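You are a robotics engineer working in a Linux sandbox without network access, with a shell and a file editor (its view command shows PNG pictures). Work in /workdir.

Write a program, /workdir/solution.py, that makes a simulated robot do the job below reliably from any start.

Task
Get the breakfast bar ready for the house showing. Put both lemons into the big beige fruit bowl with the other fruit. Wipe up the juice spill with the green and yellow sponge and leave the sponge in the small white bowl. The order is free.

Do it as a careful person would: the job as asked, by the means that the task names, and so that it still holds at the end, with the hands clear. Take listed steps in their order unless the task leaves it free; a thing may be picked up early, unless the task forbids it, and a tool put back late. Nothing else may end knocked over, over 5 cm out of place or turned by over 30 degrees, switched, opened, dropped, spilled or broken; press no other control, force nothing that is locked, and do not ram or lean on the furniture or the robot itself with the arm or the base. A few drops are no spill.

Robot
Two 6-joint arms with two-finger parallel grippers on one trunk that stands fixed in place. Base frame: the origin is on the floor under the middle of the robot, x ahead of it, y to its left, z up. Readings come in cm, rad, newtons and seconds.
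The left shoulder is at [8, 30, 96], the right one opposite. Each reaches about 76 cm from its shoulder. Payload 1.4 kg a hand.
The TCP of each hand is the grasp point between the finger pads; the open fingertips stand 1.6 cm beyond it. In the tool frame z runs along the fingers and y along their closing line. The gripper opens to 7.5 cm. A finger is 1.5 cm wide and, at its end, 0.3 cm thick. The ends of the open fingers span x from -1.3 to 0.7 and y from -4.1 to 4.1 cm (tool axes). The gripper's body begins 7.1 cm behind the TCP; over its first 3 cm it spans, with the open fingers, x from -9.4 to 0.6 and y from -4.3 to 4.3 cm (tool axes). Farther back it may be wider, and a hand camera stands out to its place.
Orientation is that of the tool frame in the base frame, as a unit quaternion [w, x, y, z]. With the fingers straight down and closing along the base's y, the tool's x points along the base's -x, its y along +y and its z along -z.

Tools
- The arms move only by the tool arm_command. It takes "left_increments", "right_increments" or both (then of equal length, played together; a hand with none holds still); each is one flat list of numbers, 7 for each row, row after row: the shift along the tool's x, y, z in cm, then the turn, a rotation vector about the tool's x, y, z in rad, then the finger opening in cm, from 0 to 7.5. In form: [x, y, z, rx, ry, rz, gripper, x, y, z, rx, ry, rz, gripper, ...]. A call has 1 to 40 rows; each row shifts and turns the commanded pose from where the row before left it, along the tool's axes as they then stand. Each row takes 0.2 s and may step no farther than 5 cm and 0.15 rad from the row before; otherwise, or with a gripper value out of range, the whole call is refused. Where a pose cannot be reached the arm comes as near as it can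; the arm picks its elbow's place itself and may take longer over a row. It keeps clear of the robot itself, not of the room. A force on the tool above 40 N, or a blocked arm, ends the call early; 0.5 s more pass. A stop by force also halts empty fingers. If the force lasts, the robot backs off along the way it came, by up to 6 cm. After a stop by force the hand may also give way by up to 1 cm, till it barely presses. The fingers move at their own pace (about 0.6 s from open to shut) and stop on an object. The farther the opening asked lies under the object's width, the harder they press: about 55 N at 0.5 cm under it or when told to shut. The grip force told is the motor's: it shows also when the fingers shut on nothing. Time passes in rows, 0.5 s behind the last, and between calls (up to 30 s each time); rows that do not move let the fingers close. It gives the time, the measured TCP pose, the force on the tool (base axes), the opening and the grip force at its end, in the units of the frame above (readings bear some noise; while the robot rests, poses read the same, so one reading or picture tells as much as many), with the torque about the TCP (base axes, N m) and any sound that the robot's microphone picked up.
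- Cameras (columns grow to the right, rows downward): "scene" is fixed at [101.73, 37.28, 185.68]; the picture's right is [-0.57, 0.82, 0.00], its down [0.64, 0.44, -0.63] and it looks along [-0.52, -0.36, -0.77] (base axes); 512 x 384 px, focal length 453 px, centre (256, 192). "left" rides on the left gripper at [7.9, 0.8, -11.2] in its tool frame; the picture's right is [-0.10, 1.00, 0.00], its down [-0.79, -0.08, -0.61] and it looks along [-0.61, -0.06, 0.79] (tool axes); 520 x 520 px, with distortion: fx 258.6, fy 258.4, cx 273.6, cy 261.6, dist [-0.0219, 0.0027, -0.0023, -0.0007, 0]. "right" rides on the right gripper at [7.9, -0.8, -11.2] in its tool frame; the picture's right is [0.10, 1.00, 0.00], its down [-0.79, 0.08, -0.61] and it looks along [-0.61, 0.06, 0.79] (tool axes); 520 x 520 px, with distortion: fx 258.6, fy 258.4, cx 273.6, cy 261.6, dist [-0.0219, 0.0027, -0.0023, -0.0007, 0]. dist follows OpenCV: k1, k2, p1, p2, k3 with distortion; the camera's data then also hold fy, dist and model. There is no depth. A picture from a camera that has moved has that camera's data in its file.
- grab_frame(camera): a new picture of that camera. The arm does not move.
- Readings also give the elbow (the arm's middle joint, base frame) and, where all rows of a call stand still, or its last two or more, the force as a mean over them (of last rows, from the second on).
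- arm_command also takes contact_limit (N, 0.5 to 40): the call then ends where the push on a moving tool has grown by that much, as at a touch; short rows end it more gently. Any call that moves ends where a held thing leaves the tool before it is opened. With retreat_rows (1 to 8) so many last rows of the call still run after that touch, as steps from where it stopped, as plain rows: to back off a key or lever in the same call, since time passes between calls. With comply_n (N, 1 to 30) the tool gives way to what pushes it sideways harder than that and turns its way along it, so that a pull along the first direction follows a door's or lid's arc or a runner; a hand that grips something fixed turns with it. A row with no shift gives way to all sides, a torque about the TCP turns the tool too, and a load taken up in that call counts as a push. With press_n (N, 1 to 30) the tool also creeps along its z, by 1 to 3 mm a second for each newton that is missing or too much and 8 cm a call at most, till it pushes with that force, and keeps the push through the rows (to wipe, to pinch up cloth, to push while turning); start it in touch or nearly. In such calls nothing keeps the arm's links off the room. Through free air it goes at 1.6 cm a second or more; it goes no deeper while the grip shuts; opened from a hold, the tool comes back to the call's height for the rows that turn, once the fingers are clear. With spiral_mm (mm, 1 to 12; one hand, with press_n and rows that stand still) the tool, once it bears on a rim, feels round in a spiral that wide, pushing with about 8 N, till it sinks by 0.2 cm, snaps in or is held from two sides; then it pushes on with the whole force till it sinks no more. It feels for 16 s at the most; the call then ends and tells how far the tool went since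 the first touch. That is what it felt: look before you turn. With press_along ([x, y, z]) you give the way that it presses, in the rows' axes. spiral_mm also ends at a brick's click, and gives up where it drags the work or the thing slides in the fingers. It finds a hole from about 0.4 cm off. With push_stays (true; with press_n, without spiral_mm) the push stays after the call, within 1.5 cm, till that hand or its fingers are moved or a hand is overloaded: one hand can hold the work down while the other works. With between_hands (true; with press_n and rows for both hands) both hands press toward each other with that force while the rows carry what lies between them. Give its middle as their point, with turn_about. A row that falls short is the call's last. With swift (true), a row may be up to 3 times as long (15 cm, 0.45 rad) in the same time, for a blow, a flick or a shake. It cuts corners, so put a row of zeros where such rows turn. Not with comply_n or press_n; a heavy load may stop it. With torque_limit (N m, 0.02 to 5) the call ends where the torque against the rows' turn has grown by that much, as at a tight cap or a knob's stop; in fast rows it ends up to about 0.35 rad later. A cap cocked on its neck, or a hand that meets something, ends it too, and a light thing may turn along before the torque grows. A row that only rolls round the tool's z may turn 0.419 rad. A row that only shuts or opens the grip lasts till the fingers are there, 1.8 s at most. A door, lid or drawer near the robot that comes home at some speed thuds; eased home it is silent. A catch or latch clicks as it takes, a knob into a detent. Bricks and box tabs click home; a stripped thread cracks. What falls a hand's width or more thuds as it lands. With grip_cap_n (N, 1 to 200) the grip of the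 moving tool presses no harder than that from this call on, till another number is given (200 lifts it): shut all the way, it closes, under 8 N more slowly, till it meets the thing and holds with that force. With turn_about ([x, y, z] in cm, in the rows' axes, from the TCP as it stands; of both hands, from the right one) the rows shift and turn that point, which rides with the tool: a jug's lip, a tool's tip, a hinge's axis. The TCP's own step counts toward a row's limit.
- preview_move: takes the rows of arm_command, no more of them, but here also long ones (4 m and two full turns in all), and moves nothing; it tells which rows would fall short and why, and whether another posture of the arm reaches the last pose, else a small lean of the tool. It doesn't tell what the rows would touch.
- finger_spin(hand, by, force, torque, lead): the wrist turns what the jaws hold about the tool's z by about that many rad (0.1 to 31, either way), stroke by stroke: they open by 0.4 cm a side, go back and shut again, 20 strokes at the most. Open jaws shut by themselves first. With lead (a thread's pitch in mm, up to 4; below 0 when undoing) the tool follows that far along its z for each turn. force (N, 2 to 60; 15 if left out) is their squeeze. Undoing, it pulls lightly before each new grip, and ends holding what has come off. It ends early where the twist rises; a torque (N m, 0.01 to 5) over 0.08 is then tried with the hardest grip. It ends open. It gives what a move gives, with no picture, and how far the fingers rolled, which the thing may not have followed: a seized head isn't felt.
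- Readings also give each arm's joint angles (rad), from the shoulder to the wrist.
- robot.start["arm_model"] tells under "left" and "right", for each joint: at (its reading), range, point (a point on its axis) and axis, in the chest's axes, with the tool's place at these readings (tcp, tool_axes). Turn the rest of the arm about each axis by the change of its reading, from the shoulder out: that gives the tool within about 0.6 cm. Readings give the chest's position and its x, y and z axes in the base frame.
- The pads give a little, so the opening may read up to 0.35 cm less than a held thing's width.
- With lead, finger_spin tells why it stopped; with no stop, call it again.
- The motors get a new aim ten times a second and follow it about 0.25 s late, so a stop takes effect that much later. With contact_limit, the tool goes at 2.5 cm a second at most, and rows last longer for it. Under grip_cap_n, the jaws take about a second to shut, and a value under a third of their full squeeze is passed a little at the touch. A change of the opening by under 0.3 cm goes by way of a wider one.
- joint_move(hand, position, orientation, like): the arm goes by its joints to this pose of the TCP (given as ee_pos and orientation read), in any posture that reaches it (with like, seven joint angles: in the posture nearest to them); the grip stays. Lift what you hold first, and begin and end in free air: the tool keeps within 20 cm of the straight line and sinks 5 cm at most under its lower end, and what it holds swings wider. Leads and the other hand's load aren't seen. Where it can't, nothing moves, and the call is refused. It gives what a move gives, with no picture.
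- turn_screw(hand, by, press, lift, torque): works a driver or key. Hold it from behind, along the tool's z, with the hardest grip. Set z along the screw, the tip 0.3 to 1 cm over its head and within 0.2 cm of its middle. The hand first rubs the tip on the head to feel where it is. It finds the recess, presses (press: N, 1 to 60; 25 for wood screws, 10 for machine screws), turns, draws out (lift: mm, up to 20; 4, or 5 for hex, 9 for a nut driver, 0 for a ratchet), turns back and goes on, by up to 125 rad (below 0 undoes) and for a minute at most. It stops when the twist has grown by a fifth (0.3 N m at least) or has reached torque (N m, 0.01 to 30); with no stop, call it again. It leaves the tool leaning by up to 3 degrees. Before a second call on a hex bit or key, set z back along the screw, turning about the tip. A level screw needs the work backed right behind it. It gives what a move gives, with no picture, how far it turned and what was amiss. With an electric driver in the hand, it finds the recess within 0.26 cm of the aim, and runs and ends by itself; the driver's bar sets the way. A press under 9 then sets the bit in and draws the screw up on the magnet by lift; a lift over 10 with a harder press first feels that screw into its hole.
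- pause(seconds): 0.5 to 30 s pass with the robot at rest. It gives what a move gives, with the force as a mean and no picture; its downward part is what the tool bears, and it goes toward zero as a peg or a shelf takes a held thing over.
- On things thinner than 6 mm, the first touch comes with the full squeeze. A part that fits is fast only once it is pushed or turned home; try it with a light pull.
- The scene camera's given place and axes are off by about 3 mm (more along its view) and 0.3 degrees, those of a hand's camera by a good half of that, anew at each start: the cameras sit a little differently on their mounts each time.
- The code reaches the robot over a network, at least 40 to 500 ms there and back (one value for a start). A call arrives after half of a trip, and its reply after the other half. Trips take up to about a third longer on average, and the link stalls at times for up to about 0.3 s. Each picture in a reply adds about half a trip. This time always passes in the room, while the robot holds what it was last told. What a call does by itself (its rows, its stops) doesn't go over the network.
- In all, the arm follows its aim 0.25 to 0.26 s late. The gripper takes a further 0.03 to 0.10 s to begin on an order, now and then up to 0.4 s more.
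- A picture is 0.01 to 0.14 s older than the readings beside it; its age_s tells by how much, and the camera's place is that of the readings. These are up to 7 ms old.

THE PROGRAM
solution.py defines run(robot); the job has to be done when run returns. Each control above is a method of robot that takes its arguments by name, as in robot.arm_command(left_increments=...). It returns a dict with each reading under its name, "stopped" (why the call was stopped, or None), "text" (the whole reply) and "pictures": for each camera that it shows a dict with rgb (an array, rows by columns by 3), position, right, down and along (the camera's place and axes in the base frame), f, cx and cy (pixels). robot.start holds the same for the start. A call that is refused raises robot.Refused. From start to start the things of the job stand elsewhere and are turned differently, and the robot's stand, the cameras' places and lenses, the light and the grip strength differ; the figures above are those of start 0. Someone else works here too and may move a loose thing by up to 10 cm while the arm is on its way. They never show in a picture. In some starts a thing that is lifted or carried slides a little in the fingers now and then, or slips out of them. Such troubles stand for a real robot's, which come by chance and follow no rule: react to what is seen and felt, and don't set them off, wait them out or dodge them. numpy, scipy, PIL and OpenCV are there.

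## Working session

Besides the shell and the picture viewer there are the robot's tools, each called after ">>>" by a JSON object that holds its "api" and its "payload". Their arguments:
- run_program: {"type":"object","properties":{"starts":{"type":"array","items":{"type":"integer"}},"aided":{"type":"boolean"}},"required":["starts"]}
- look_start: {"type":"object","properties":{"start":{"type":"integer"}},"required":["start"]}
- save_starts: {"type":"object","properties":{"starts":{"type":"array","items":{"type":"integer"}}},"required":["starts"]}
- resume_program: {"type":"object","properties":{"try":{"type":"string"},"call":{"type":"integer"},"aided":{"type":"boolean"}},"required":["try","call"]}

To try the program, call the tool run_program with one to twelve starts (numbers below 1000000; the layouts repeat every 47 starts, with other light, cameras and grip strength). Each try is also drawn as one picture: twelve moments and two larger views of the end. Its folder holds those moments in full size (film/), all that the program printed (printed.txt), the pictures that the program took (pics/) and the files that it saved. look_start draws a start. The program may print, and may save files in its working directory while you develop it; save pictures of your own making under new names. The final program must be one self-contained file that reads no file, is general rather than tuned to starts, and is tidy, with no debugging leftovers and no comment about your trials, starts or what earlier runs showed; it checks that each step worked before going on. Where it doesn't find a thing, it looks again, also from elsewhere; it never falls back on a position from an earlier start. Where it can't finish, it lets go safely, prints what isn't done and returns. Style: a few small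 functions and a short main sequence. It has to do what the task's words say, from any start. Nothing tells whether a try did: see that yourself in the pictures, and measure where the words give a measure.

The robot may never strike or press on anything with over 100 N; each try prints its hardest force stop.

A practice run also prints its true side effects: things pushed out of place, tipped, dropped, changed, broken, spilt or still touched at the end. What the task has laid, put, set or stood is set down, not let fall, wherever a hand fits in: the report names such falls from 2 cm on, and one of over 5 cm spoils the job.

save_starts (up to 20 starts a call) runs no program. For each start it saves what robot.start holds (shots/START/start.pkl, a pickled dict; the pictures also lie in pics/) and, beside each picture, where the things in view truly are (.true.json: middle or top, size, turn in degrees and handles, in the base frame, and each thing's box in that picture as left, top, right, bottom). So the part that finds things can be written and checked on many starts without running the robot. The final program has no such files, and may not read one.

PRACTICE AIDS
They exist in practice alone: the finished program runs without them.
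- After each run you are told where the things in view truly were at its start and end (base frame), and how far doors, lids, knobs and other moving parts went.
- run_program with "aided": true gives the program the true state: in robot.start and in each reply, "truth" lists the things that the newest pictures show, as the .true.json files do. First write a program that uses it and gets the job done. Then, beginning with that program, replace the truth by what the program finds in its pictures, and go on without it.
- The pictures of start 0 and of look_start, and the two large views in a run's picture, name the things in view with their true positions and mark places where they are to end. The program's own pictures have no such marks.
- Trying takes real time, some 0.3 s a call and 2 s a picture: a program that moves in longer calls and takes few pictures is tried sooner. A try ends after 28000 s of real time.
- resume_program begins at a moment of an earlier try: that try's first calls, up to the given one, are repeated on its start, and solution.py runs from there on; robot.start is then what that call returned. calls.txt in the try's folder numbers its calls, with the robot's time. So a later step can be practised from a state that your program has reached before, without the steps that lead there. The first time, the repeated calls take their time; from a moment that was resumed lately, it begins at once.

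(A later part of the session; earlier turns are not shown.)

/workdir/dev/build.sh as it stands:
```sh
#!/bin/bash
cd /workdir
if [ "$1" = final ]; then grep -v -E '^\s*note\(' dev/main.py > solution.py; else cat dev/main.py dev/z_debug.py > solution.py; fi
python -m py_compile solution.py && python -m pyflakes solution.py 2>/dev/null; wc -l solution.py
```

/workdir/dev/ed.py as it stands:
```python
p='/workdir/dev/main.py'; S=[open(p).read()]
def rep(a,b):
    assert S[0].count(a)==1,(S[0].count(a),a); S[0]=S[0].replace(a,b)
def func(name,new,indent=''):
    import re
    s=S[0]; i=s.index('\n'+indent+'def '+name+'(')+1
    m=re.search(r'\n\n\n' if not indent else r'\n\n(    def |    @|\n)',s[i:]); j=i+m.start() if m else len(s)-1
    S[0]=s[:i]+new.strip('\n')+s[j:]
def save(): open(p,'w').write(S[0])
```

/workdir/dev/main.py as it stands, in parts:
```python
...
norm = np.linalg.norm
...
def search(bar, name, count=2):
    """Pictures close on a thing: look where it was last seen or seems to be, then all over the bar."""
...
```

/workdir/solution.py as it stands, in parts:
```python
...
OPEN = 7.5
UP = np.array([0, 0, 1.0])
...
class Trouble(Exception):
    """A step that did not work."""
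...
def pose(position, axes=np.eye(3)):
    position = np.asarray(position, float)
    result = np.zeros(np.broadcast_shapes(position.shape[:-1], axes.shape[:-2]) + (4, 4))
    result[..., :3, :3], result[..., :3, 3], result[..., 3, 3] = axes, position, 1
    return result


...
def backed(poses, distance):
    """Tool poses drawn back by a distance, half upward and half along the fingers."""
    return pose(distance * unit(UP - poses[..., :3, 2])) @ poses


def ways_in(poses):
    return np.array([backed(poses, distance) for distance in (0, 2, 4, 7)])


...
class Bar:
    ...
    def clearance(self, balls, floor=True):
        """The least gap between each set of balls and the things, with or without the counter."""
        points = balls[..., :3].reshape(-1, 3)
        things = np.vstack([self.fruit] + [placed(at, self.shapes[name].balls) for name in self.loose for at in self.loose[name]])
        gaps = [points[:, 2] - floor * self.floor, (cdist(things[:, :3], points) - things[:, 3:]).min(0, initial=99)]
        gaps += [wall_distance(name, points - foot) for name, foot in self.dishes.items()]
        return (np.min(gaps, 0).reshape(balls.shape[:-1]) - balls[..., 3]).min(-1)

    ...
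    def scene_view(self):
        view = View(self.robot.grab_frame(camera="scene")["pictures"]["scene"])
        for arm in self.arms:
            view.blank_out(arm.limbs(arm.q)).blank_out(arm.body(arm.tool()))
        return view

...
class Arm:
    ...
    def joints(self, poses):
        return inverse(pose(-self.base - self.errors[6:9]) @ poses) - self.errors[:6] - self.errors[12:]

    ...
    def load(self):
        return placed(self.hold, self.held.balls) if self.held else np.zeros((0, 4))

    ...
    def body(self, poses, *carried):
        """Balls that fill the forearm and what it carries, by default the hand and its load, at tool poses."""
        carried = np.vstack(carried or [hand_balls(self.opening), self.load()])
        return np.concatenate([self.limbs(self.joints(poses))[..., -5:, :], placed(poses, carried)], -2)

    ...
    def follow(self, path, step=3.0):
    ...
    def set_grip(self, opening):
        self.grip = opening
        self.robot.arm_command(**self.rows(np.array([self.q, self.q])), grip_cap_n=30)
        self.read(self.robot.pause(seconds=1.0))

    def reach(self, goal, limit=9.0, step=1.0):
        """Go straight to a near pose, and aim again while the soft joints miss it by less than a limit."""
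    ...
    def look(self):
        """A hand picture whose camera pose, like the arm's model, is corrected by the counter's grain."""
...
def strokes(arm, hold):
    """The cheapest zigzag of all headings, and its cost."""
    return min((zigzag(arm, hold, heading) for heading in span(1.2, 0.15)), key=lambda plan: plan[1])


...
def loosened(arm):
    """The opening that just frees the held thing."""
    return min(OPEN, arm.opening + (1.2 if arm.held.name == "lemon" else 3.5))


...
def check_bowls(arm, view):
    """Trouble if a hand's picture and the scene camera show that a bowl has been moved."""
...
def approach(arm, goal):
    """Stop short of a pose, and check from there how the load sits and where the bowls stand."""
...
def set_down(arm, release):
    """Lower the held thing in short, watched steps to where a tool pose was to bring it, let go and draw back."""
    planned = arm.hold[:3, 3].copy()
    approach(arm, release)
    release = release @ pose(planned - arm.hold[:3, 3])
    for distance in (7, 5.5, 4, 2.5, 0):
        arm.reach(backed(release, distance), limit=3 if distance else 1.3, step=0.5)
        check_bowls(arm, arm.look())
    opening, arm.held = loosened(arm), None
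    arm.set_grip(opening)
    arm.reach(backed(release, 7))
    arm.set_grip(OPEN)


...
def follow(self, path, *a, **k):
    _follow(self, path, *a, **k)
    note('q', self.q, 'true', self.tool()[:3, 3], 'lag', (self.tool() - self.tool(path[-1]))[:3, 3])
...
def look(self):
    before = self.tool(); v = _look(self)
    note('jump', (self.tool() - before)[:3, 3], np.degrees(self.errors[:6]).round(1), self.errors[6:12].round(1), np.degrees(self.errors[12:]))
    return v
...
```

```bash
cd /workdir; for s in 1505 25; do echo ==== $s; awk '/put_away_lemons/{n++} n>=1 && n<=2' runs/039_start$s/printed.txt | awk '/hollows/{p=1} /=====/{p=0} p' | grep -v -E "grab_frame|dish|pause" | cut -c1-170; done
```

```text
==== 1505
    hollows [[-10.0, 6.8, 10.9], [-11.8, -1.5, 10.7], [2.5, 10.2, 8.6], [0.5, 0.0, 9.6], [-3.2, -11.5, 10.7], [10.0, -0.2, 8.0], [7.8, -6.5, 8.1]]
    plan 1.88 3.44 [ 56.38   8.46 104.19] y [0.26 0.95 0.18] z [ 0.7  -0.06 -0.71] gap 0.28
#57 l n=14 t=123.0 [53.06, 7.37, 113.6] F[5.1, -1.4, 3.4] o=5.05 g=26.3 
    q [-0.54  0.56  0.67  1.05  0.32  0.1 ] true [ 53.5    9.09 111.91] lag [-0.22  0.41  1.25]
    calib 30 0.51 1.06
    calib 33 0.58 1.08
    jump [-0.03 -0.03 -0.2 ] [ 0.2  0.1  0.2  5.2  0.9 -3.3] [ 1.7  0.2 -0.4 -0.1 -0.   0.1] [-0.    0.03  0.04  0.15  0.07 -0.14]
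    fit lemon [ 53.61   8.76 111.97] [ 0.8  -0.05 -0.6 ] 119 [0.07 0.12 0.26] [-0.01 -0.19  0.01 -0.    0.15  0.04]
    hold [-0.38 -0.   -0.04] [-0.38 -0.19 -0.06]
#61 l n=3 t=127.0 [53.39, 6.89, 112.54] F[-10.6, 6.4, -8.9] o=5.05 g=26.2 
    q [-0.54  0.61  0.62  1.08  0.3   0.13] true [ 53.74   8.64 110.67] lag [ 0.01 -0.04  0.02]
    calib 34 0.62 1.27
    calib 38 0.72 1.29
    jump [-0.06 -0.14  0.12] [ 0.1  0.2  0.1  5.2  0.9 -3.3] [ 1.7  0.3 -0.4 -0.1 -0.   0. ] [-0.08  0.04  0.05  0.18 -0.08 -0.1 ]
#65 l n=4 t=131.2 [54.24, 6.63, 110.12] F[7.3, -5.3, 3.8] o=5.05 g=26.6 
    q [-0.53  0.61  0.71  1.01  0.3   0.13] true [ 54.49   8.3  108.21] lag [ 0.19 -0.33 -1.05]
#66 l n=2 t=132.3 [54.07, 6.93, 110.7] F[9.1, -6.1, 4.8] o=5.05 g=26.2 
    q [-0.53  0.6   0.71  1.01  0.3   0.13] true [ 54.3    8.58 108.84] lag [-0.03  0.02 -0.21]
#67 l n=1 t=133.2 [53.98, 7.02, 111.14] F[6.9, -4.1, 4.1] o=5.05 g=26.3 
    q [-0.53  0.58  0.72  1.    0.3   0.13] true [ 54.29   8.72 109.22] lag [-0.01  0.1   0.04]
    calib 38 0.71 1.15
    calib 39 0.48 1.17
    jump [-0.02 -0.07 -0.01] [ 0.   0.3  0.1  5.1  0.9 -3.3] [ 1.6  0.3 -0.4 -0.1 -0.   0. ] [-0.09  0.04  0.04  0.14 -0.1  -0.09]
#71 l n=3 t=137.2 [54.57, 6.95, 109.81] F[6.3, -5.2, 2.9] o=5.05 g=25.8 
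    q [-0.52  0.58  0.8   0.94  0.3   0.13] true [ 54.79   8.5  107.9 ] lag [-0.08 -0.09  0.03]
    calib 42 0.53 0.8
    calib 42 0.47 0.79
    jump [ 0.01 -0.04  0.04] [ 0.   0.3  0.1  5.1  0.9 -3.3] [ 1.6  0.3 -0.3 -0.1 -0.   0. ] [-0.09  0.02  0.02  0.07 -0.09 -0.04]
#75 l n=4 t=141.5 [55.25, 6.98, 108.28] F[-0.3, -0.5, -1.9] o=5.05 g=25.9 
    q [-0.52  0.57  0.87  0.87  0.29  0.12] true [ 55.45   8.55 106.45] lag [ 0.01  0.01 -0.04]
    calib 45 0.58 0.66
    calib 44 0.6 0.62
    jump [0.04 0.01 0.07] [-0.   0.4  0.1  5.   1.  -3.3] [ 1.6  0.3 -0.3 -0.1 -0.   0.1] [-0.08  0.01  0.    0.02 -0.06 -0.05]
#79 l n=6 t=146.2 [56.08, 7.03, 107.01] F[1.2, -0.8, 1.1] o=5.05 g=26.0 
    q [-0.5   0.57  0.94  0.79  0.28  0.11] true [ 56.31   8.57 105.15] lag [-0.08  0.1   0.97]
#80 l n=2 t=147.3 [56.21, 6.91, 106.33] F[3.0, -2.4, 1.6] o=5.05 g=26.0 
    q [-0.51  0.57  0.96  0.77  0.28  0.11] true [ 56.43   8.38 104.43] lag [ 0.05 -0.1   0.06]
#81 l n=1 t=148.2 [56.22, 6.93, 106.28] F[1.3, -1.7, 2.2] o=5.05 g=26.0 
    q [-0.51  0.57  0.96  0.77  0.28  0.11] true [ 56.43   8.47 104.44] lag [0.04 0.03 0.21]
    calib 51 0.73 0.51
    calib 50 0.61 0.62
    jump [0.06 0.04 0.09] [ 0.   0.4  0.1  5.1  0.9 -3.3] [ 1.6  0.3 -0.3 -0.1 -0.   0.1] [-0.03 -0.03 -0.03 -0.06 -0.02 -0.07]
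#85 l n=1 t=152.3 [56.38, 6.87, 106.41] F[1.7, -1.5, 1.8] o=6.24 g=0.4 
#87 l n=7 t=156.0 [53.52, 7.27, 112.98] F[-8.2, 5.7, -7.0] o=6.24 g=0.0 
    q [-0.53  0.58  0.66  1.05  0.29  0.12] true [ 53.86   8.82 111.25] lag [0.14 0.14 0.6 ]
#88 l n=1 t=156.9 [53.41, 7.0, 112.36] F[-6.1, 3.8, -5.8] o=6.24 g=0.1 
    q [-0.53  0.62  0.6   1.1   0.3   0.13] true [ 53.73   8.56 110.59] lag [-0.03 -0.15 -0.18]
#89 l n=1 t=158.0 [53.45, 6.96, 112.41] F[2.6, -0.5, 2.8] o=7.51 g=0.0 
    hollows [[-7.0, 12.0, 14.3], [-12.0, -1.0, 10.7], [2.5, 10.5, 9.0], [0.5, 0.0, 9.6], [-3.5, -11.2, 10.4], [10.0, 0.0, 8.0], [7.8, -6.5, 8.1]]
    plan 5.01 5.56 [ 54.35   0.6  105.09] y [ 0.27  0.94 -0.19] z [ 0.69 -0.33 -0.64] gap 0.57
#121 l n=15 t=230.8 [49.69, 1.0, 117.0] F[-4.4, 3.4, -6.4] o=5.18 g=27.4 
    q [-0.6   0.45  0.77  0.93  0.14  0.39] true [ 50.29   2.56 114.76] lag [-0.23  0.17  0.61]
    jump [0. 0. 0.] [-0.   0.3  0.   5.2  1.  -3.3] [ 1.6  0.3 -0.4 -0.1 -0.   0.1] [0. 0. 0. 0. 0. 0.]
    fit lemon [ 50.51   2.58 114.75] [ 0.96 -0.28 -0.05] 116 [0.1  0.16 0.24] [ 0.    0.08 -0.37 -0.    0.01 -0.  ]
    hold [-0.43 -0.   -0.05] [-0.13  0.08  0.17]
#125 l n=7 t=235.6 [50.75, 0.17, 114.41] F[4.3, -4.8, 4.4] o=5.18 g=27.7 
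    q [-0.59  0.47  0.85  0.85  0.09  0.39] true [ 51.31   1.76 112.15] lag [-0.4  -0.16  0.36]
#126 l n=1 t=236.5 [51.01, 0.33, 114.07] F[-1.5, 0.7, -0.7] o=5.18 g=27.6 
    q [-0.58  0.47  0.86  0.85  0.09  0.4 ] true [ 51.59   1.92 111.86] lag [-0.04  0.04 -0.  ]
    jump [ 0.03 -0.11 -0.25] [-0.   0.3  0.   5.2  1.  -3.3] [ 1.6  0.3 -0.4 -0.1 -0.   0.1] [0. 0. 0. 0. 0. 0.]
#130 l n=3 t=240.4 [51.76, 0.01, 112.35] F[1.6, -1.0, 1.1] o=5.18 g=27.3 
    q [-0.57  0.48  0.92  0.79  0.08  0.4 ] true [ 52.32   1.6  110.1 ] lag [ 0.04 -0.05 -0.34]
#131 l n=1 t=241.3 [51.89, -0.07, 112.32] F[5.1, -3.1, 1.9] o=5.18 g=27.3 
    q [-0.57  0.48  0.92  0.78  0.09  0.4 ] true [ 52.46   1.55 110.06] lag [ 0.16 -0.09 -0.31]
#132 l n=1 t=242.4 [51.94, -0.03, 112.21] F[4.0, -4.1, 3.1] o=5.21 g=27.3 
    q [-0.57  0.48  0.92  0.77  0.09  0.4 ] true [ 52.52   1.6  109.92] lag [ 0.2  -0.03 -0.43]
    jump [-0.   -0.01  0.  ] [-0.   0.3  0.   5.2  1.  -3.3] [ 1.6  0.3 -0.4 -0.1 -0.   0.1] [0. 0. 0. 0. 0. 0.]
#136 l n=2 t=246.2 [52.18, -0.18, 111.64] F[4.2, -2.5, 1.4] o=5.18 g=27.2 
    q [-0.57  0.48  0.95  0.75  0.09  0.4 ] true [ 52.74   1.44 109.39] lag [-0.12  0.06  0.32]
#137 l n=1 t=247.1 [52.34, -0.28, 111.19] F[4.8, -3.2, 2.5] o=5.18 g=27.2 
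    q [-0.58  0.47  0.99  0.71  0.09  0.39] true [ 52.87   1.29 108.92] lag [ 0.04 -0.1  -0.22]
    calib 27 0.67 0.44
    calib 25 0.48 0.31
    jump [-0.03 -0.01 -0.04] [-0.   0.3  0.   5.2  1.  -3.3] [ 1.6  0.3 -0.4 -0.1 -0.   0.1] [-0.02  0.01  0.01  0.03 -0.01 -0.05]
#141 l n=3 t=251.3 [52.81, -0.31, 110.83] F[-4.7, 3.7, -4.1] o=5.18 g=26.8 
    q [-0.57  0.48  1.01  0.67  0.09  0.39] true [ 53.33   1.2  108.43] lag [-0.1   0.09  0.71]
#142 l n=2 t=252.5 [52.88, -0.37, 110.5] F[-1.1, 0.0, -0.9] o=5.18 g=27.6 
    q [-0.57  0.48  1.01  0.67  0.08  0.39] true [ 53.44   1.22 108.21] lag [0.02 0.09 0.35]
#143 l n=1 t=253.4 [52.92, -0.43, 110.3] F[-3.1, 2.0, -1.7] o=5.18 g=28.1 
    q [-0.57  0.48  1.01  0.67  0.08  0.39] true [ 53.43   1.09 107.95] lag [-0.01 -0.04  0.14]
    calib 30 0.72 0.49
    calib 29 0.59 0.53
    jump [ 0.05 -0.01  0.09] [ 0.   0.4 -0.   5.2  1.  -3.3] [ 1.6  0.2 -0.4 -0.1 -0.   0.1] [-0.01 -0.02 -0.02 -0.08  0.01 -0.06]
#147 l n=6 t=258.1 [53.95, -0.88, 108.13] F[-1.2, 0.9, 0.8] o=5.18 g=27.4 
    q [-0.57  0.51  1.06  0.6   0.08  0.39] true [ 54.53   0.68 105.88] lag [0.13 0.02 0.43]
#148 l n=1 t=259.0 [54.02, -1.04, 107.74] F[1.7, -1.1, 1.0] o=5.18 g=27.6 
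    q [-0.57  0.51  1.08  0.58  0.08  0.39] true [ 54.6    0.5  105.49] lag [ 0.18 -0.16 -0.05]
#149 l n=1 t=259.9 [54.06, -0.95, 107.73] F[2.0, -1.6, 1.5] o=5.18 g=27.2 
    q [-0.57  0.51  1.08  0.58  0.08  0.39] true [ 54.61   0.58 105.46] lag [ 0.17 -0.05  0.  ]
    calib 50 0.62 1.0
    calib 49 0.61 0.91
    jump [0.05 0.03 0.02] [ 0.1  0.4 -0.1  5.3  0.9 -3.4] [ 1.6  0.2 -0.4 -0.1 -0.   0.1] [-0.01 -0.02 -0.03 -0.08  0.04 -0.17]
#153 l n=1 t=264.2 [54.04, -0.96, 107.68] F[-0.5, 1.5, -0.5] o=6.4 g=0.2 
#155 l n=8 t=268.1 [51.48, 0.39, 112.97] F[-0.8, -0.2, -2.8] o=6.4 g=0.0 
    q [-0.57  0.49  0.87  0.83  0.08  0.4 ] true [ 52.06   1.94 110.8 ] lag [ 0.35  0.02 -0.99]
#156 l n=1 t=269.0 [51.19, 0.46, 113.93] F[-5.5, 4.3, -7.2] o=6.4 g=0.0 
    q [-0.57  0.48  0.85  0.85  0.08  0.4 ] true [ 51.82   2.06 111.76] lag [0.04 0.14 0.16]
#157 l n=1 t=270.1 [51.15, 0.46, 114.1] F[4.9, -2.1, 3.2] o=7.48 g=0.1 
==== 25
    hollows [[-10.0, 8.0, 12.3], [-11.8, -0.2, 10.4], [2.5, 11.5, 10.4], [0.5, 1.2, 10.3], [-3.2, -10.8, 9.6], [10.0, 1.2, 8.1], [8.0, -5.2, 7.7]]
    plan 2.7 3.95 [ 57.03   6.53 105.4 ] y [0.27 0.95 0.16] z [ 0.78 -0.11 -0.62] gap 0.36
#58 l n=12 t=113.0 [51.32, 7.09, 116.39] F[2.7, -1.4, 1.9] o=5.03 g=26.5 
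    q [-0.56  0.42  0.84  0.94  0.29  0.02] true [ 52.45   7.01 115.39] lag [-0.28 -0.15  0.99]
    jump [-0.   -0.01 -0.  ] [-0.  -0.   0.1  3.3  2.6  0.6] [ 1.8 -1.3 -0.1 -0.   0.   0. ] [0. 0. 0. 0. 0. 0.]
    fit lemon [ 52.5   6.6 115.6] [ 0.94 -0.24 -0.23] 114 [0.14 0.18 0.51] [ 0.04 -0.34 -0.24 -0.   -0.1  -0.02]
#62 l n=9 t=117.5 [52.94, 7.18, 112.78] F[3.4, -1.9, 2.4] o=5.03 g=27.4 
    q [-0.53  0.44  0.93  0.86  0.26  0.04] true [ 54.06   7.1  111.82] lag [0.04 0.13 0.12]
    jump [-0.03  0.01 -0.03] [-0.  -0.   0.1  3.3  2.6  0.6] [ 1.8 -1.3 -0.1 -0.   0.   0. ] [0. 0. 0. 0. 0. 0.]
#66 l n=4 t=121.0 [53.67, 6.85, 110.92] F[3.5, -3.5, 2.2] o=5.03 g=27.0 
    q [-0.52  0.44  1.01  0.78  0.25  0.03] true [ 54.79   6.79 109.93] lag [ 0.13 -0.09 -0.42]
#67 l n=1 t=121.8 [53.69, 6.88, 110.8] F[5.3, -4.3, 2.5] o=5.03 g=26.8 
    q [-0.53  0.44  1.02  0.77  0.25  0.03] true [ 54.75   6.75 109.8 ] lag [ 0.06 -0.11 -0.47]
#68 l n=1 t=122.7 [53.66, 6.9, 110.81] F[4.9, -1.5, 0.5] o=5.03 g=26.4 
    q [-0.52  0.44  1.02  0.77  0.25  0.03] true [ 54.75   6.86 109.94] lag [ 0.07  0.01 -0.29]
    jump [0. 0. 0.] [-0.  -0.   0.1  3.3  2.6  0.6] [ 1.8 -1.3 -0.1 -0.   0.   0. ] [0. 0. 0. 0. 0. 0.]
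#72 l n=3 t=126.3 [54.15, 6.88, 110.39] F[5.8, -4.5, 2.8] o=5.03 g=26.5 
    q [-0.52  0.44  1.05  0.73  0.25  0.03] true [ 55.18   6.74 109.47] lag [-0.13 -0.05  0.47]
#73 l n=1 t=127.1 [54.25, 6.9, 109.95] F[-5.3, 3.0, -5.6] o=5.03 g=26.8 
    q [-0.52  0.44  1.06  0.72  0.25  0.03] true [ 55.27   6.75 108.97] lag [-0.01 -0.02 -0.13]
    jump [0. 0. 0.] [-0.  -0.   0.1  3.3  2.6  0.6] [ 1.8 -1.3 -0.1 -0.   0.   0. ] [0. 0. 0. 0. 0. 0.]
#77 l n=3 t=130.7 [54.85, 6.97, 109.85] F[0.5, -0.2, 1.5] o=5.03 g=26.4 
    q [-0.51  0.44  1.08  0.68  0.25  0.02] true [ 55.93   6.9  108.83] lag [-0.02  0.21  1.19]
#78 l n=2 t=131.7 [54.95, 6.88, 108.85] F[5.0, -4.4, 4.2] o=5.03 g=26.8 
    q [-0.52  0.44  1.11  0.66  0.24  0.02] true [ 55.97   6.75 107.8 ] lag [ 0.02  0.02 -0.08]
    jump [ 0.   -0.   -0.09] [-0.  -0.   0.1  3.3  2.6  0.6] [ 1.8 -1.3 -0.1 -0.   0.   0. ] [0. 0. 0. 0. 0. 0.]
#82 l n=6 t=135.8 [55.94, 6.54, 106.84] F[0.1, 0.5, 0.8] o=5.03 g=26.3 
    q [-0.51  0.48  1.14  0.6   0.24  0.02] true [ 57.02   6.46 105.81] lag [-0.01 -0.07  0.42]
#83 l n=1 t=136.6 [56.08, 6.52, 106.41] F[0.3, -2.5, 0.8] o=5.03 g=26.1 
    q [-0.51  0.48  1.16  0.58  0.24  0.02] true [ 57.12   6.4  105.42] lag [ 0.09 -0.11 -0.06]
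    jump [0. 0. 0.] [-0.  -0.   0.1  3.3  2.6  0.6] [ 1.8 -1.3 -0.1 -0.   0.   0. ] [0. 0. 0. 0. 0. 0.]
#87 l n=1 t=139.8 [56.29, 6.73, 106.52] F[-0.4, 0.7, -0.4] o=6.24 g=0.6 
#89 l n=8 t=143.7 [53.39, 6.93, 111.71] F[-2.2, 0.9, -4.2] o=6.23 g=0.1 
    q [-0.53  0.44  0.98  0.81  0.25  0.03] true [ 54.42   6.8  110.71] lag [ 0.4  -0.17 -0.99]
#90 l n=1 t=144.5 [53.0, 7.0, 112.58] F[0.7, 0.8, -2.7] o=6.23 g=0.0 
    q [-0.53  0.43  0.97  0.82  0.25  0.04] true [ 54.1    6.92 111.56] lag [ 0.   -0.02  0.06]
#91 l n=1 t=145.5 [52.89, 7.08, 113.03] F[-1.8, 1.8, -2.2] o=7.5 g=0.0 
    hollows [[-11.2, 0.0, 9.7], [3.0, 11.2, 10.2], [-0.2, 0.8, 9.6], [-3.2, -10.8, 9.6], [10.0, 1.0, 8.2], [8.0, -5.2, 7.7]]
    plan 5.37 8.23 [ 55.88  -0.8  104.17] y [ 0.12  0.99 -0.04] z [ 0.78 -0.11 -0.62] gap 0.02
#123 l n=16 t=208.3 [51.6, 0.08, 112.2] F[0.3, -0.3, -0.4] o=5.2 g=26.1 
    q [-0.67  0.55  0.8   0.88  0.39  0.36] true [ 52.73  -0.19 111.27] lag [-0.13  0.17  0.8 ]
    jump [-0.    0.01 -0.13] [-0.2  0.3  0.2  2.9  2.7  0.8] [ 1.6 -1.3  0.  -0.1  0.1 -0.1] [0. 0. 0. 0. 0. 0.]
    fit lemon [ 52.82  -0.02 111.46] [ 0.99 -0.1   0.11] 117 [0.17 0.26 2.58] [ 0.02  0.16  0.11  0.   -0.06  0.  ]
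#127 l n=2 t=211.5 [51.57, -0.35, 111.41] F[-3.5, 1.6, -3.1] o=5.2 g=25.3 
    q [-0.66  0.57  0.78  0.91  0.35  0.37] true [ 52.68  -0.57 110.44] lag [-0.19 -0.21 -0.04]
    jump [ 0.04 -0.02 -0.03] [-0.2  0.3  0.2  2.9  2.7  0.8] [ 1.6 -1.3  0.  -0.1  0.1 -0.1] [0. 0. 0. 0. 0. 0.]
#131 l n=4 t=215.0 [52.42, -0.37, 110.0] F[-1.7, 0.4, -1.8] o=5.2 g=25.6 
    q [-0.65  0.58  0.82  0.86  0.35  0.37] true [ 53.5   -0.61 109.02] lag [-0.01 -0.15 -0.1 ]
    jump [ 0.03 -0.02  0.03] [-0.2  0.3  0.2  2.9  2.7  0.8] [ 1.6 -1.3  0.  -0.1  0.1 -0.1] [0. 0. 0. 0. 0. 0.]
#135 l n=3 t=218.3 [53.3, -0.35, 108.87] F[9.6, -7.6, 6.4] o=5.2 g=25.7 
    q [-0.64  0.58  0.87  0.79  0.34  0.37] true [ 54.39  -0.61 107.86] lag [ 0.23 -0.06  0.08]
    jump [ 0.16  0.03 -0.14] [-0.2  0.3  0.2  2.9  2.7  0.8] [ 1.6 -1.3  0.  -0.1  0.1 -0.1] [0. 0. 0. 0. 0. 0.]
#139 l n=3 t=221.7 [53.97, -0.39, 107.46] F[7.4, -5.2, 3.8] o=5.2 g=26.5 
    q [-0.64  0.58  0.94  0.72  0.34  0.36] true [ 55.07  -0.62 106.4 ] lag [ 0.27  0.02 -0.02]
    jump [0. 0. 0.] [-0.2  0.3  0.2  2.9  2.7  0.8] [ 1.6 -1.3  0.  -0.1  0.1 -0.1] [0. 0. 0. 0. 0. 0.]
#143 l n=5 t=225.4 [54.79, -0.68, 106.7] F[-1.2, 2.1, 0.6] o=5.2 g=25.6 
    q [-0.63  0.58  1.    0.63  0.33  0.36] true [ 55.84  -1.02 105.56] lag [-0.04 -0.22  1.39]
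    jump [0.03 0.12 0.07] [-0.2  0.3  0.2  2.9  2.7  0.8] [ 1.6 -1.3  0.  -0.1  0.1 -0.1] [0. 0. 0. 0. 0. 0.]
#147 l n=1 t=228.6 [54.94, -0.48, 106.76] F[2.3, -1.8, 1.4] o=6.4 g=0.0 
#149 l n=6 t=232.0 [51.58, -0.12, 110.8] F[-2.2, 2.5, -3.2] o=6.4 g=0.0 
    q [-0.66  0.58  0.77  0.92  0.34  0.36] true [ 52.68  -0.36 109.82] lag [-0.19 -0.   -0.65]
#150 l n=1 t=232.8 [51.66, -0.12, 111.18] F[-7.3, 5.9, -6.3] o=6.4 g=0.1 
    q [-0.66  0.58  0.76  0.92  0.35  0.37] true [ 52.74  -0.39 110.19] lag [-0.09 -0.03 -0.16]
#151 l n=1 t=233.8 [51.77, -0.18, 111.11] F[4.2, -2.3, 3.4] o=7.5 g=0.0 
```

```bash
cd /workdir; cat > dev/lags.py <<'EOF'
import glob,re,sys,numpy as np
for f in sorted(glob.glob(f'/workdir/runs/{sys.argv[1]}_*/printed.txt')):
    out=[];cur=[];lag=None;sc=[];g=False
    for l in open(f):
        if '=====' in l:
            if len(cur)>=6 and ('lemons' in step or 'sponge' in step): out.append(step[9:12]+' '+' '.join('%.1f'%c for c in cur[-5:])+' s'+'%.2f'%min(sc[-5:]))
            step=l.split()[-1];cur=[];sc=[]
        m=re.search(r'lag \[([^\]]*)\]',l)
        if m: lag=np.linalg.norm(np.array(m[1].split(),float))
        m=re.search(r'dish (small bowl|fruit bowl) \[([^\]]*)\] ([\d.\-]+) 2',l)
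        if m and step!='get_ready' and m[1]==('fruit bowl' if 'lemons' in step else 'small bowl'): cur.append(lag); sc.append(float(m[3]))
    print(f.split('/')[-2],' | '.join(out))
EOF
python dev/lags.py 039
```

```text
039_start1505 lem 0.0 0.1 0.1 0.0 0.2 s0.60 | lem 0.1 0.5 0.2 0.1 0.2 s0.54 | spo 0.2 0.2 0.3 0.0 0.1 s0.65
039_start1613 lem 0.1 0.1 0.1 0.1 0.2 s0.88 | lem 0.3 0.2 0.2 0.1 0.3 s0.86 | spo 0.1 0.1 0.1 0.1 0.2 s1.04
039_start2021 lem 0.2 0.1 0.4 0.4 0.1 s0.72 | lem 0.2 0.3 0.2 0.3 0.3 s0.79 | spo 0.1 0.1 0.2 0.2 0.2 s0.84
039_start2072 lem 0.2 0.1 0.2 0.3 0.2 s0.75 | lem 0.2 0.2 0.2 0.1 0.2 s0.75 | spo 0.1 0.1 0.2 0.1 0.1 s0.49
039_start21 lem 0.3 0.1 0.1 0.1 0.2 s0.91 | lem 0.2 0.1 0.1 0.1 0.1 s0.78 | spo 0.2 0.2 0.2 0.2 0.2 s0.86
039_start2123 lem 0.2 0.0 0.1 0.1 0.1 s0.80 | lem 0.1 0.1 0.1 0.3 0.2 s0.71 | spo 0.2 0.2 0.2 0.3 0.2 s0.90
039_start2175 lem 0.1 0.2 0.4 0.5 0.4 s0.93 | lem 0.3 0.2 0.3 0.3 0.2 s0.88 | spo 0.1 0.1 0.2 0.3 0.0 s1.07
039_start2226 lem 0.1 0.0 0.0 0.1 0.3 s0.85 | lem 0.1 0.1 0.2 0.2 0.2 s0.88 | spo 0.5 0.2 0.2 0.1 0.1 s0.83
039_start2279 lem 0.2 0.2 0.2 0.1 0.8 s0.79 | lem 0.2 0.3 0.3 0.4 0.2 s0.80 | spo 0.2 0.3 0.1 0.1 0.2 s0.84
039_start2332 lem 0.1 0.1 0.3 0.1 0.1 s0.86 | lem 0.2 0.2 0.3 0.3 0.1 s0.77 | spo 0.3 0.3 0.2 0.2 0.1 s0.88
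039_start25 lem 0.2 0.3 0.1 0.1 0.2 s0.73 | lem 0.3 0.2 0.3 0.3 1.4 s0.71 | spo 0.1 0.1 0.1 0.2 0.1 s0.84
039_start68 lem 0.2 0.2 0.4 0.3 0.1 s0.92 | lem 0.2 0.2 0.2 0.2 0.1 s0.71 | spo 0.2 0.2 0.2 0.2 0.1 s0.76
```

```bash
cd /workdir; cat > dev/bowls.py <<'EOF'
import glob,re,sys,numpy as np
for f in sorted(glob.glob(f'/workdir/runs/{sys.argv[1]}_*/printed.txt')):
    last={};far=[];sp=[]
    for l in open(f):
        if '=====' in l: step=l.split()[-1]
        m=re.search(r'dish (small bowl|fruit bowl) \[([^\]]*)\] ([\d.\-]+) (\d+)',l)
        if m:
            p=np.array(m[2].replace(',',' ').split(),float); s=float(m[3]); n=int(m[4])
            d=np.linalg.norm(p-last[m[1]]) if m[1] in last else 0
            if s>0.68 and (m[1] not in last or n>2 and m[1]=='small bowl'): last[m[1]]=p
            if d>1.5: far.append((m[1][0],step[-5:],s,round(float(d),1)))
            if step=='put_away_sponge' and m[1]=='small bowl' and n==2: sp.append('%.2f/%.1f'%(s,d))
    print(f.split('/')[-2],' '.join(sp),far)
EOF
python dev/bowls.py 039
```

```text
039_start1505 0.98/0.2 0.96/0.0 1.02/0.2 1.10/0.4 1.10/0.4 0.65/1.9 [('f', 'spill', 0.68, 1.7), ('s', 'ponge', 0.65, 1.9)]
039_start1613 1.10/0.2 1.04/0.2 1.07/0.2 1.12/0.2 1.11/0.2 1.06/0.0 []
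039_start2021 1.10/0.0 1.06/0.0 1.06/0.3 1.11/0.4 1.16/0.2 0.84/0.2 []
039_start2072 1.07/0.0 1.04/0.0 1.07/0.3 1.10/0.4 1.09/0.6 0.49/12.1 [('s', 'ponge', 0.49, 12.1)]
039_start21 1.05/0.0 0.98/0.3 1.00/0.2 1.10/0.0 1.05/0.0 0.86/0.0 []
039_start2123 0.97/0.2 0.98/0.4 0.94/0.0 1.01/0.4 1.03/0.2 0.90/0.8 [('f', 'spill', 0.89, 1.5)]
039_start2175 1.06/0.2 1.07/0.2 1.11/0.2 1.18/0.2 1.19/0.2 1.10/0.2 []
039_start2226 1.12/0.0 0.99/0.0 1.02/0.3 1.02/0.4 1.03/0.2 0.83/0.6 []
039_start2279 1.00/0.3 1.01/0.3 1.02/0.2 1.06/0.2 1.08/0.0 0.84/0.8 []
039_start2332 1.03/0.2 1.05/0.2 1.05/0.2 1.12/0.2 1.09/0.2 0.88/0.6 []
039_start25 1.02/0.4 1.00/0.2 1.04/0.4 1.00/0.3 1.06/0.3 0.84/0.6 [('f', 'emons', 0.91, 1.6), ('s', 'spill', 0.55, 1.5), ('s', 'spill', 0.43, 5.6)]
039_start68 0.97/0.0 0.97/0.0 1.03/0.2 1.08/0.4 1.12/0.2 0.76/1.0 []
```

```bash
cd /workdir/dev; cat > /tmp/e.py <<'EOF'
from ed import *
rep('''    for distance in (7, 5.5, 4, 2.5, 0):
        arm.reach(backed(release, distance), limit=3 if distance else 1.3, step=0.5)
        check_bowls(arm, arm.look())
''', '''    for distance in (7, 5.5, 4, 2.5):
        miss = arm.reach(backed(release, distance), limit=3)
        check_bowls(arm, arm.look())
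        if miss > max(1.5, 5.5 - distance):
            raise Trouble(f"the {arm.held.name} is held up on its way down")
    arm.reach(release, limit=1.8, step=0.5)
''')
save()
EOF
PYTHONPATH=. python /tmp/e.py; ./build.sh; cat > hybrid.py <<'EOF'


# ---- replay 036_start1613 up to call 187, then go on live
_new_set_down, _new_wipe = set_down, wipe
def set_down(arm, release):
    if arm.held.name == "sponge": return _new_set_down(arm, release)
    planned = arm.hold[:3, 3].copy()
    approach(arm, release)
    release = release @ pose(planned - arm.hold[:3, 3])
    arm.reach(backed(release, 2.5), limit=3)
    arm.reach(release, limit=1.3, step=0.5)
    arm.bar.scene_view()
    opening, arm.held = loosened(arm), None
    arm.set_grip(opening)
    arm.reach(backed(release, 7))
    arm.set_grip(OPEN)
def wipe(arm, depth):
    path, cost = strokes(arm, arm.hold)
    first = arm.bar.clearance(arm.body(ways_in(path)), floor=False).min(0).clip(max=2.5).argmax()
    start, pressed = path[first], pose(-depth * UP) @ [*path[first:], *path[::-1], *path[:first + 1]]
    approach(arm, start)
    arm.reach(backed(start, 2), limit=3)
    arm.bar.wiped.append(arm.bar.spill)
    arm.follow(arm.joints(np.array([start, *pressed, start, backed(start, 7)])), step=1.2)
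class Hybrid:
    def __init__(s, robot):
        s.r = robot; s.Refused = robot.Refused; s.i = 0
        s.L = pickle.load(open('/workdir/runs/036_start1613/log.pkl', 'rb'))[0]; s.start = s.L[0][2]
    def __getattr__(s, n):
        def f(**k):
            s.i += 1
            if s.i > 187: return getattr(s.r, n)(**k)
            assert s.L[s.i][0] == n, (s.i, n)
            return s.L[s.i][2]
        return f
_run2 = run
def run(robot): _run2(Hybrid(robot))
EOF
cat hybrid.py >> ../solution.py
```

```text
1234 solution.py
```

>>> {"api": "resume_program", "payload": {"try": "036_start1613", "call": 187}}

```text
start 1613: the program ran to its end; ended at 490 s after 49 calls; force stops 0; side effects: none; picture: runs/040_start1613/film.png
truly, at the start (base frame, cm): lemon middle [45.2, 33.7, 96.2], turned 63.0 degrees; fruit bowl middle [57.0, 1.0, 100.5], turned 90.0 degrees; lemon middle [54.5, 31.8, 95.8], turned 140.0 degrees; sponge middle [40.8, -24.9, 94.1]; cereal bowl middle [54.3, -41.3, 95.9], turned -69.0 degrees; side plate middle [51.0, 31.0, 93.5], turned 90.0 degrees; orange middle [52.8, 10.1, 101.6], turned -53.0 degrees
truly, at the end (base frame, cm): lemon middle [46.6, 8.4, 104.2], turned 47.0 degrees; fruit bowl middle [57.0, 1.0, 100.5], turned 90.0 degrees; lemon middle [57.3, 1.6, 102.6], turned 108.0 degrees; sponge middle [53.9, -32.1, 96.6]; cereal bowl middle [53.6, -32.2, 95.9], turned -69.0 degrees; side plate middle [51.0, 31.0, 93.5], turned 90.0 degrees; orange middle [53.0, 10.2, 101.6], turned -51.0 degrees; orange middle [49.1, -5.5, 101.8], turned 22.0 degrees; apple middle [49.4, 3.8, 100.0], turned -153.0 degrees; apple middle [57.9, -6.9, 99.6], turned -100.0 degrees; orange middle [56.0, 5.4, 97.7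], turned 90.0 degrees
```

```bash
cd /workdir; dev/build.sh; awk '/#186/{p=1} p' runs/040_start1613/printed.txt | grep -E "=====|Trouble|Done|DONE|small bowl|true" | cut -c1-150 | head -30; python dev/endview.py 039
```

```text
1234 solution.py
    dish small bowl [ 54.6 -41.2  92.5] 1.13 2
    q [-0.23  0.38  1.23  0.88  0.01 -0.05] true [ 52.7  -40.76 104.56] lag [ 0.01 -0.05  0.2 ]
    dish small bowl [ 54.  -31.6  92.5] 0.92 2
Trouble: the small bowl is no longer where it was
    ===== put_away_sponge
    q [-0.23  0.38  1.07  1.04  0.01 -0.05] true [ 51.39 -40.33 107.96] lag [ 0.33 -0.07 -1.23]
    q [-0.23  0.37  1.06  1.05  0.01 -0.05] true [ 51.13 -40.26 108.77] lag [ 0.01  0.01 -0.18]
    q [-0.04  0.12  0.97  1.37  0.01 -0.04] true [ 42.21 -31.22 117.79] lag [ 0.04 -0.02  0.36]
    q [ 0.55  0.14  1.19  1.44 -0.9  -1.24] true [ 40.78 -20.48 114.05] lag [-0.24  0.12  0.55]
    dish small bowl [ 54.  -32.   92.5] 1.17 3
    q [-0.04  0.26  1.27  0.95 -0.01 -0.04] true [ 50.56 -31.88 107.49] lag [-0.24 -0.01  0.31]
    dish small bowl [ 54.  -32.   92.5] 1.08 2
    q [-0.05  0.29  1.35  0.85  0.01 -0.03] true [ 51.81 -31.86 104.55] lag [-0.02  0.05  0.2 ]
    dish small bowl [ 54.  -32.   92.5] 1.0 2
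    q [-0.05  0.3   1.39  0.78  0.01 -0.04] true [ 52.44 -32.01 102.98] lag [ 0.1  -0.08  0.04]
    dish small bowl [ 54.  -32.2  92.5] 1.04 2
    q [-0.05  0.31  1.44  0.73  0.01 -0.04] true [ 52.83 -31.94 101.67] lag [-0.03  0.01  0.14]
    dish small bowl [ 54.  -32.   92.5] 1.13 2
    q [-0.05  0.33  1.47  0.68  0.01 -0.04] true [ 53.32 -31.92 100.03] lag [-0.05  0.05 -0.09]
    dish small bowl [ 54.4 -32.   92.5] 1.1 2
    q [-0.05  0.38  1.49  0.62  0.01 -0.04] true [ 54.26 -32.02  98.05] lag [ 0.03 -0.01  0.28]
    q [-0.05  0.37  1.51  0.6   0.01 -0.04] true [ 54.29 -32.04  97.7 ] lag [ 0.06 -0.02 -0.13]
    q [-0.05  0.3   1.38  0.81  0.01 -0.04] true [ 52.05 -31.89 103.05] lag [ 0.22  0.02 -1.3 ]
    q [-0.05  0.29  1.36  0.83  0.01 -0.04] true [ 51.98 -31.95 104.25] lag [ 0.1  -0.05  0.16]
    ===== put_away_sponge
    q [-0.17  0.    1.29  1.19  0.08 -1.9 ] true [ 45.89 -30.95 117.68] lag [-0.05 -0.03  0.18]
    q [-0.7   0.41  1.1   1.22  1.02 -1.3 ] true [ 47.12 -43.59 116.09] lag [-0.37  0.3   0.44]
    dish small bowl [ 53.8 -32.   92.5] 1.23 3
    ===== free_hands
    q [-0.27 -0.24  1.44  1.34  0.02  0.01] true [ 31.69 -36.74 114.33] lag [ 0.36 -0.38  0.13]
```

View /tmp/m.png

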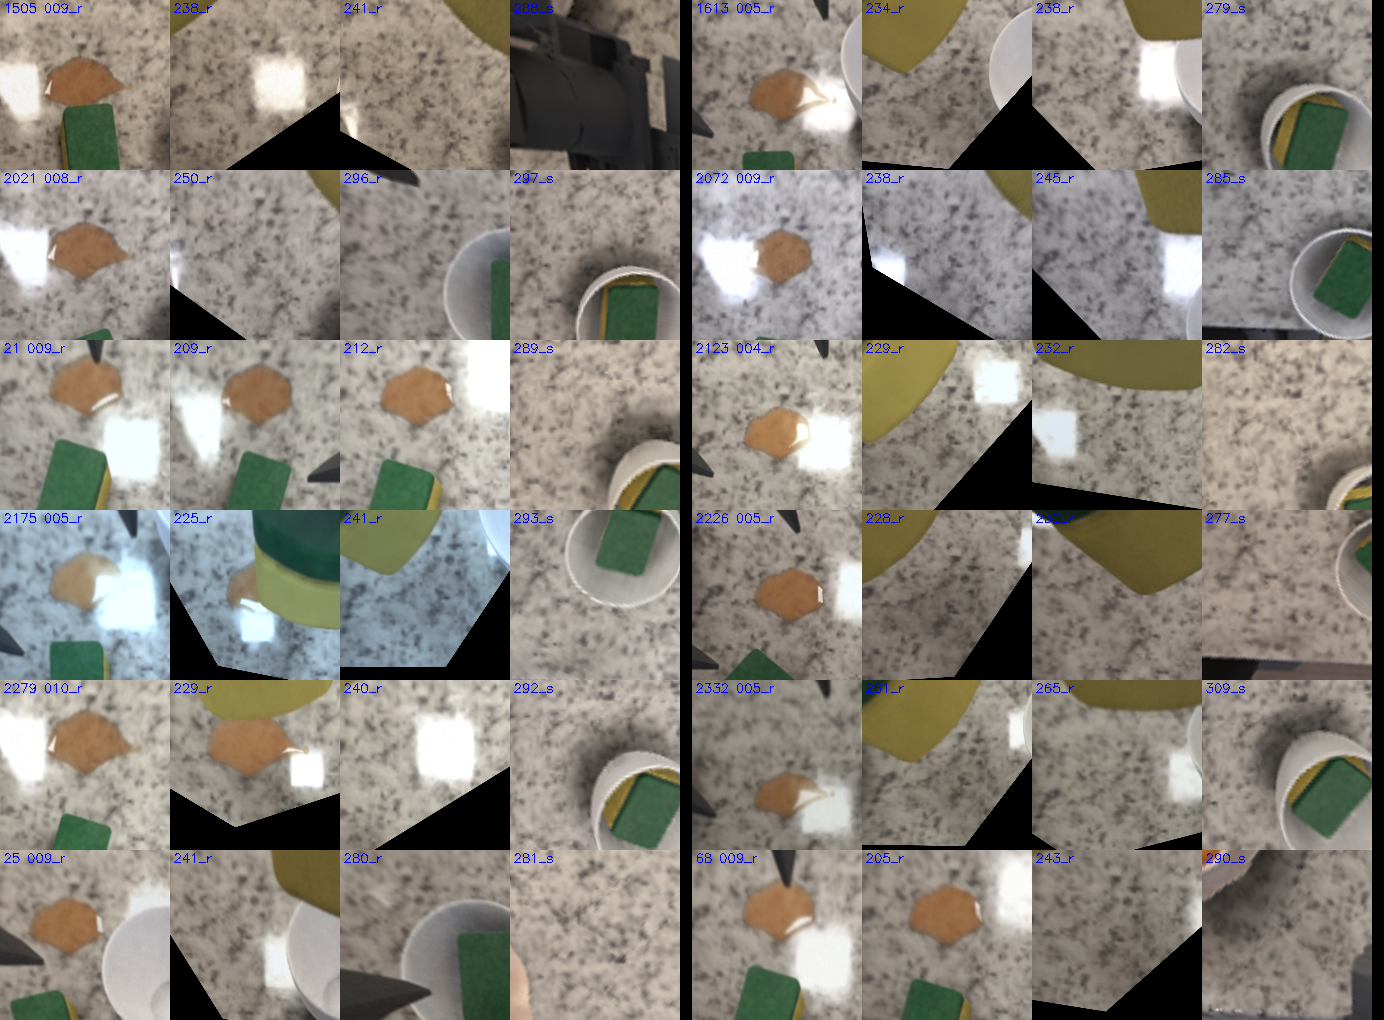

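```bash
cd /workdir; python - <<'EOF'
import random
random.seed(41)
ls=list(range(31))+[13,26,27,21,15]; random.shuffle(ls)
s=[47*random.randrange(60,21000)+l for l in ls]
for i in range(0,36,12): print(s[i:i+12])
EOF
```

```text
[114803, 557566, 734630, 195335, 857963, 31362, 193411, 154772, 223974, 276561, 85285, 413329]
[492246, 349837, 957486, 42984, 939509, 892628, 283249, 672591, 91187, 466992, 618033, 227550]
[167144, 146836, 629911, 35917, 762503, 610887, 357641, 36158, 135088, 210668, 122738, 708831]
```

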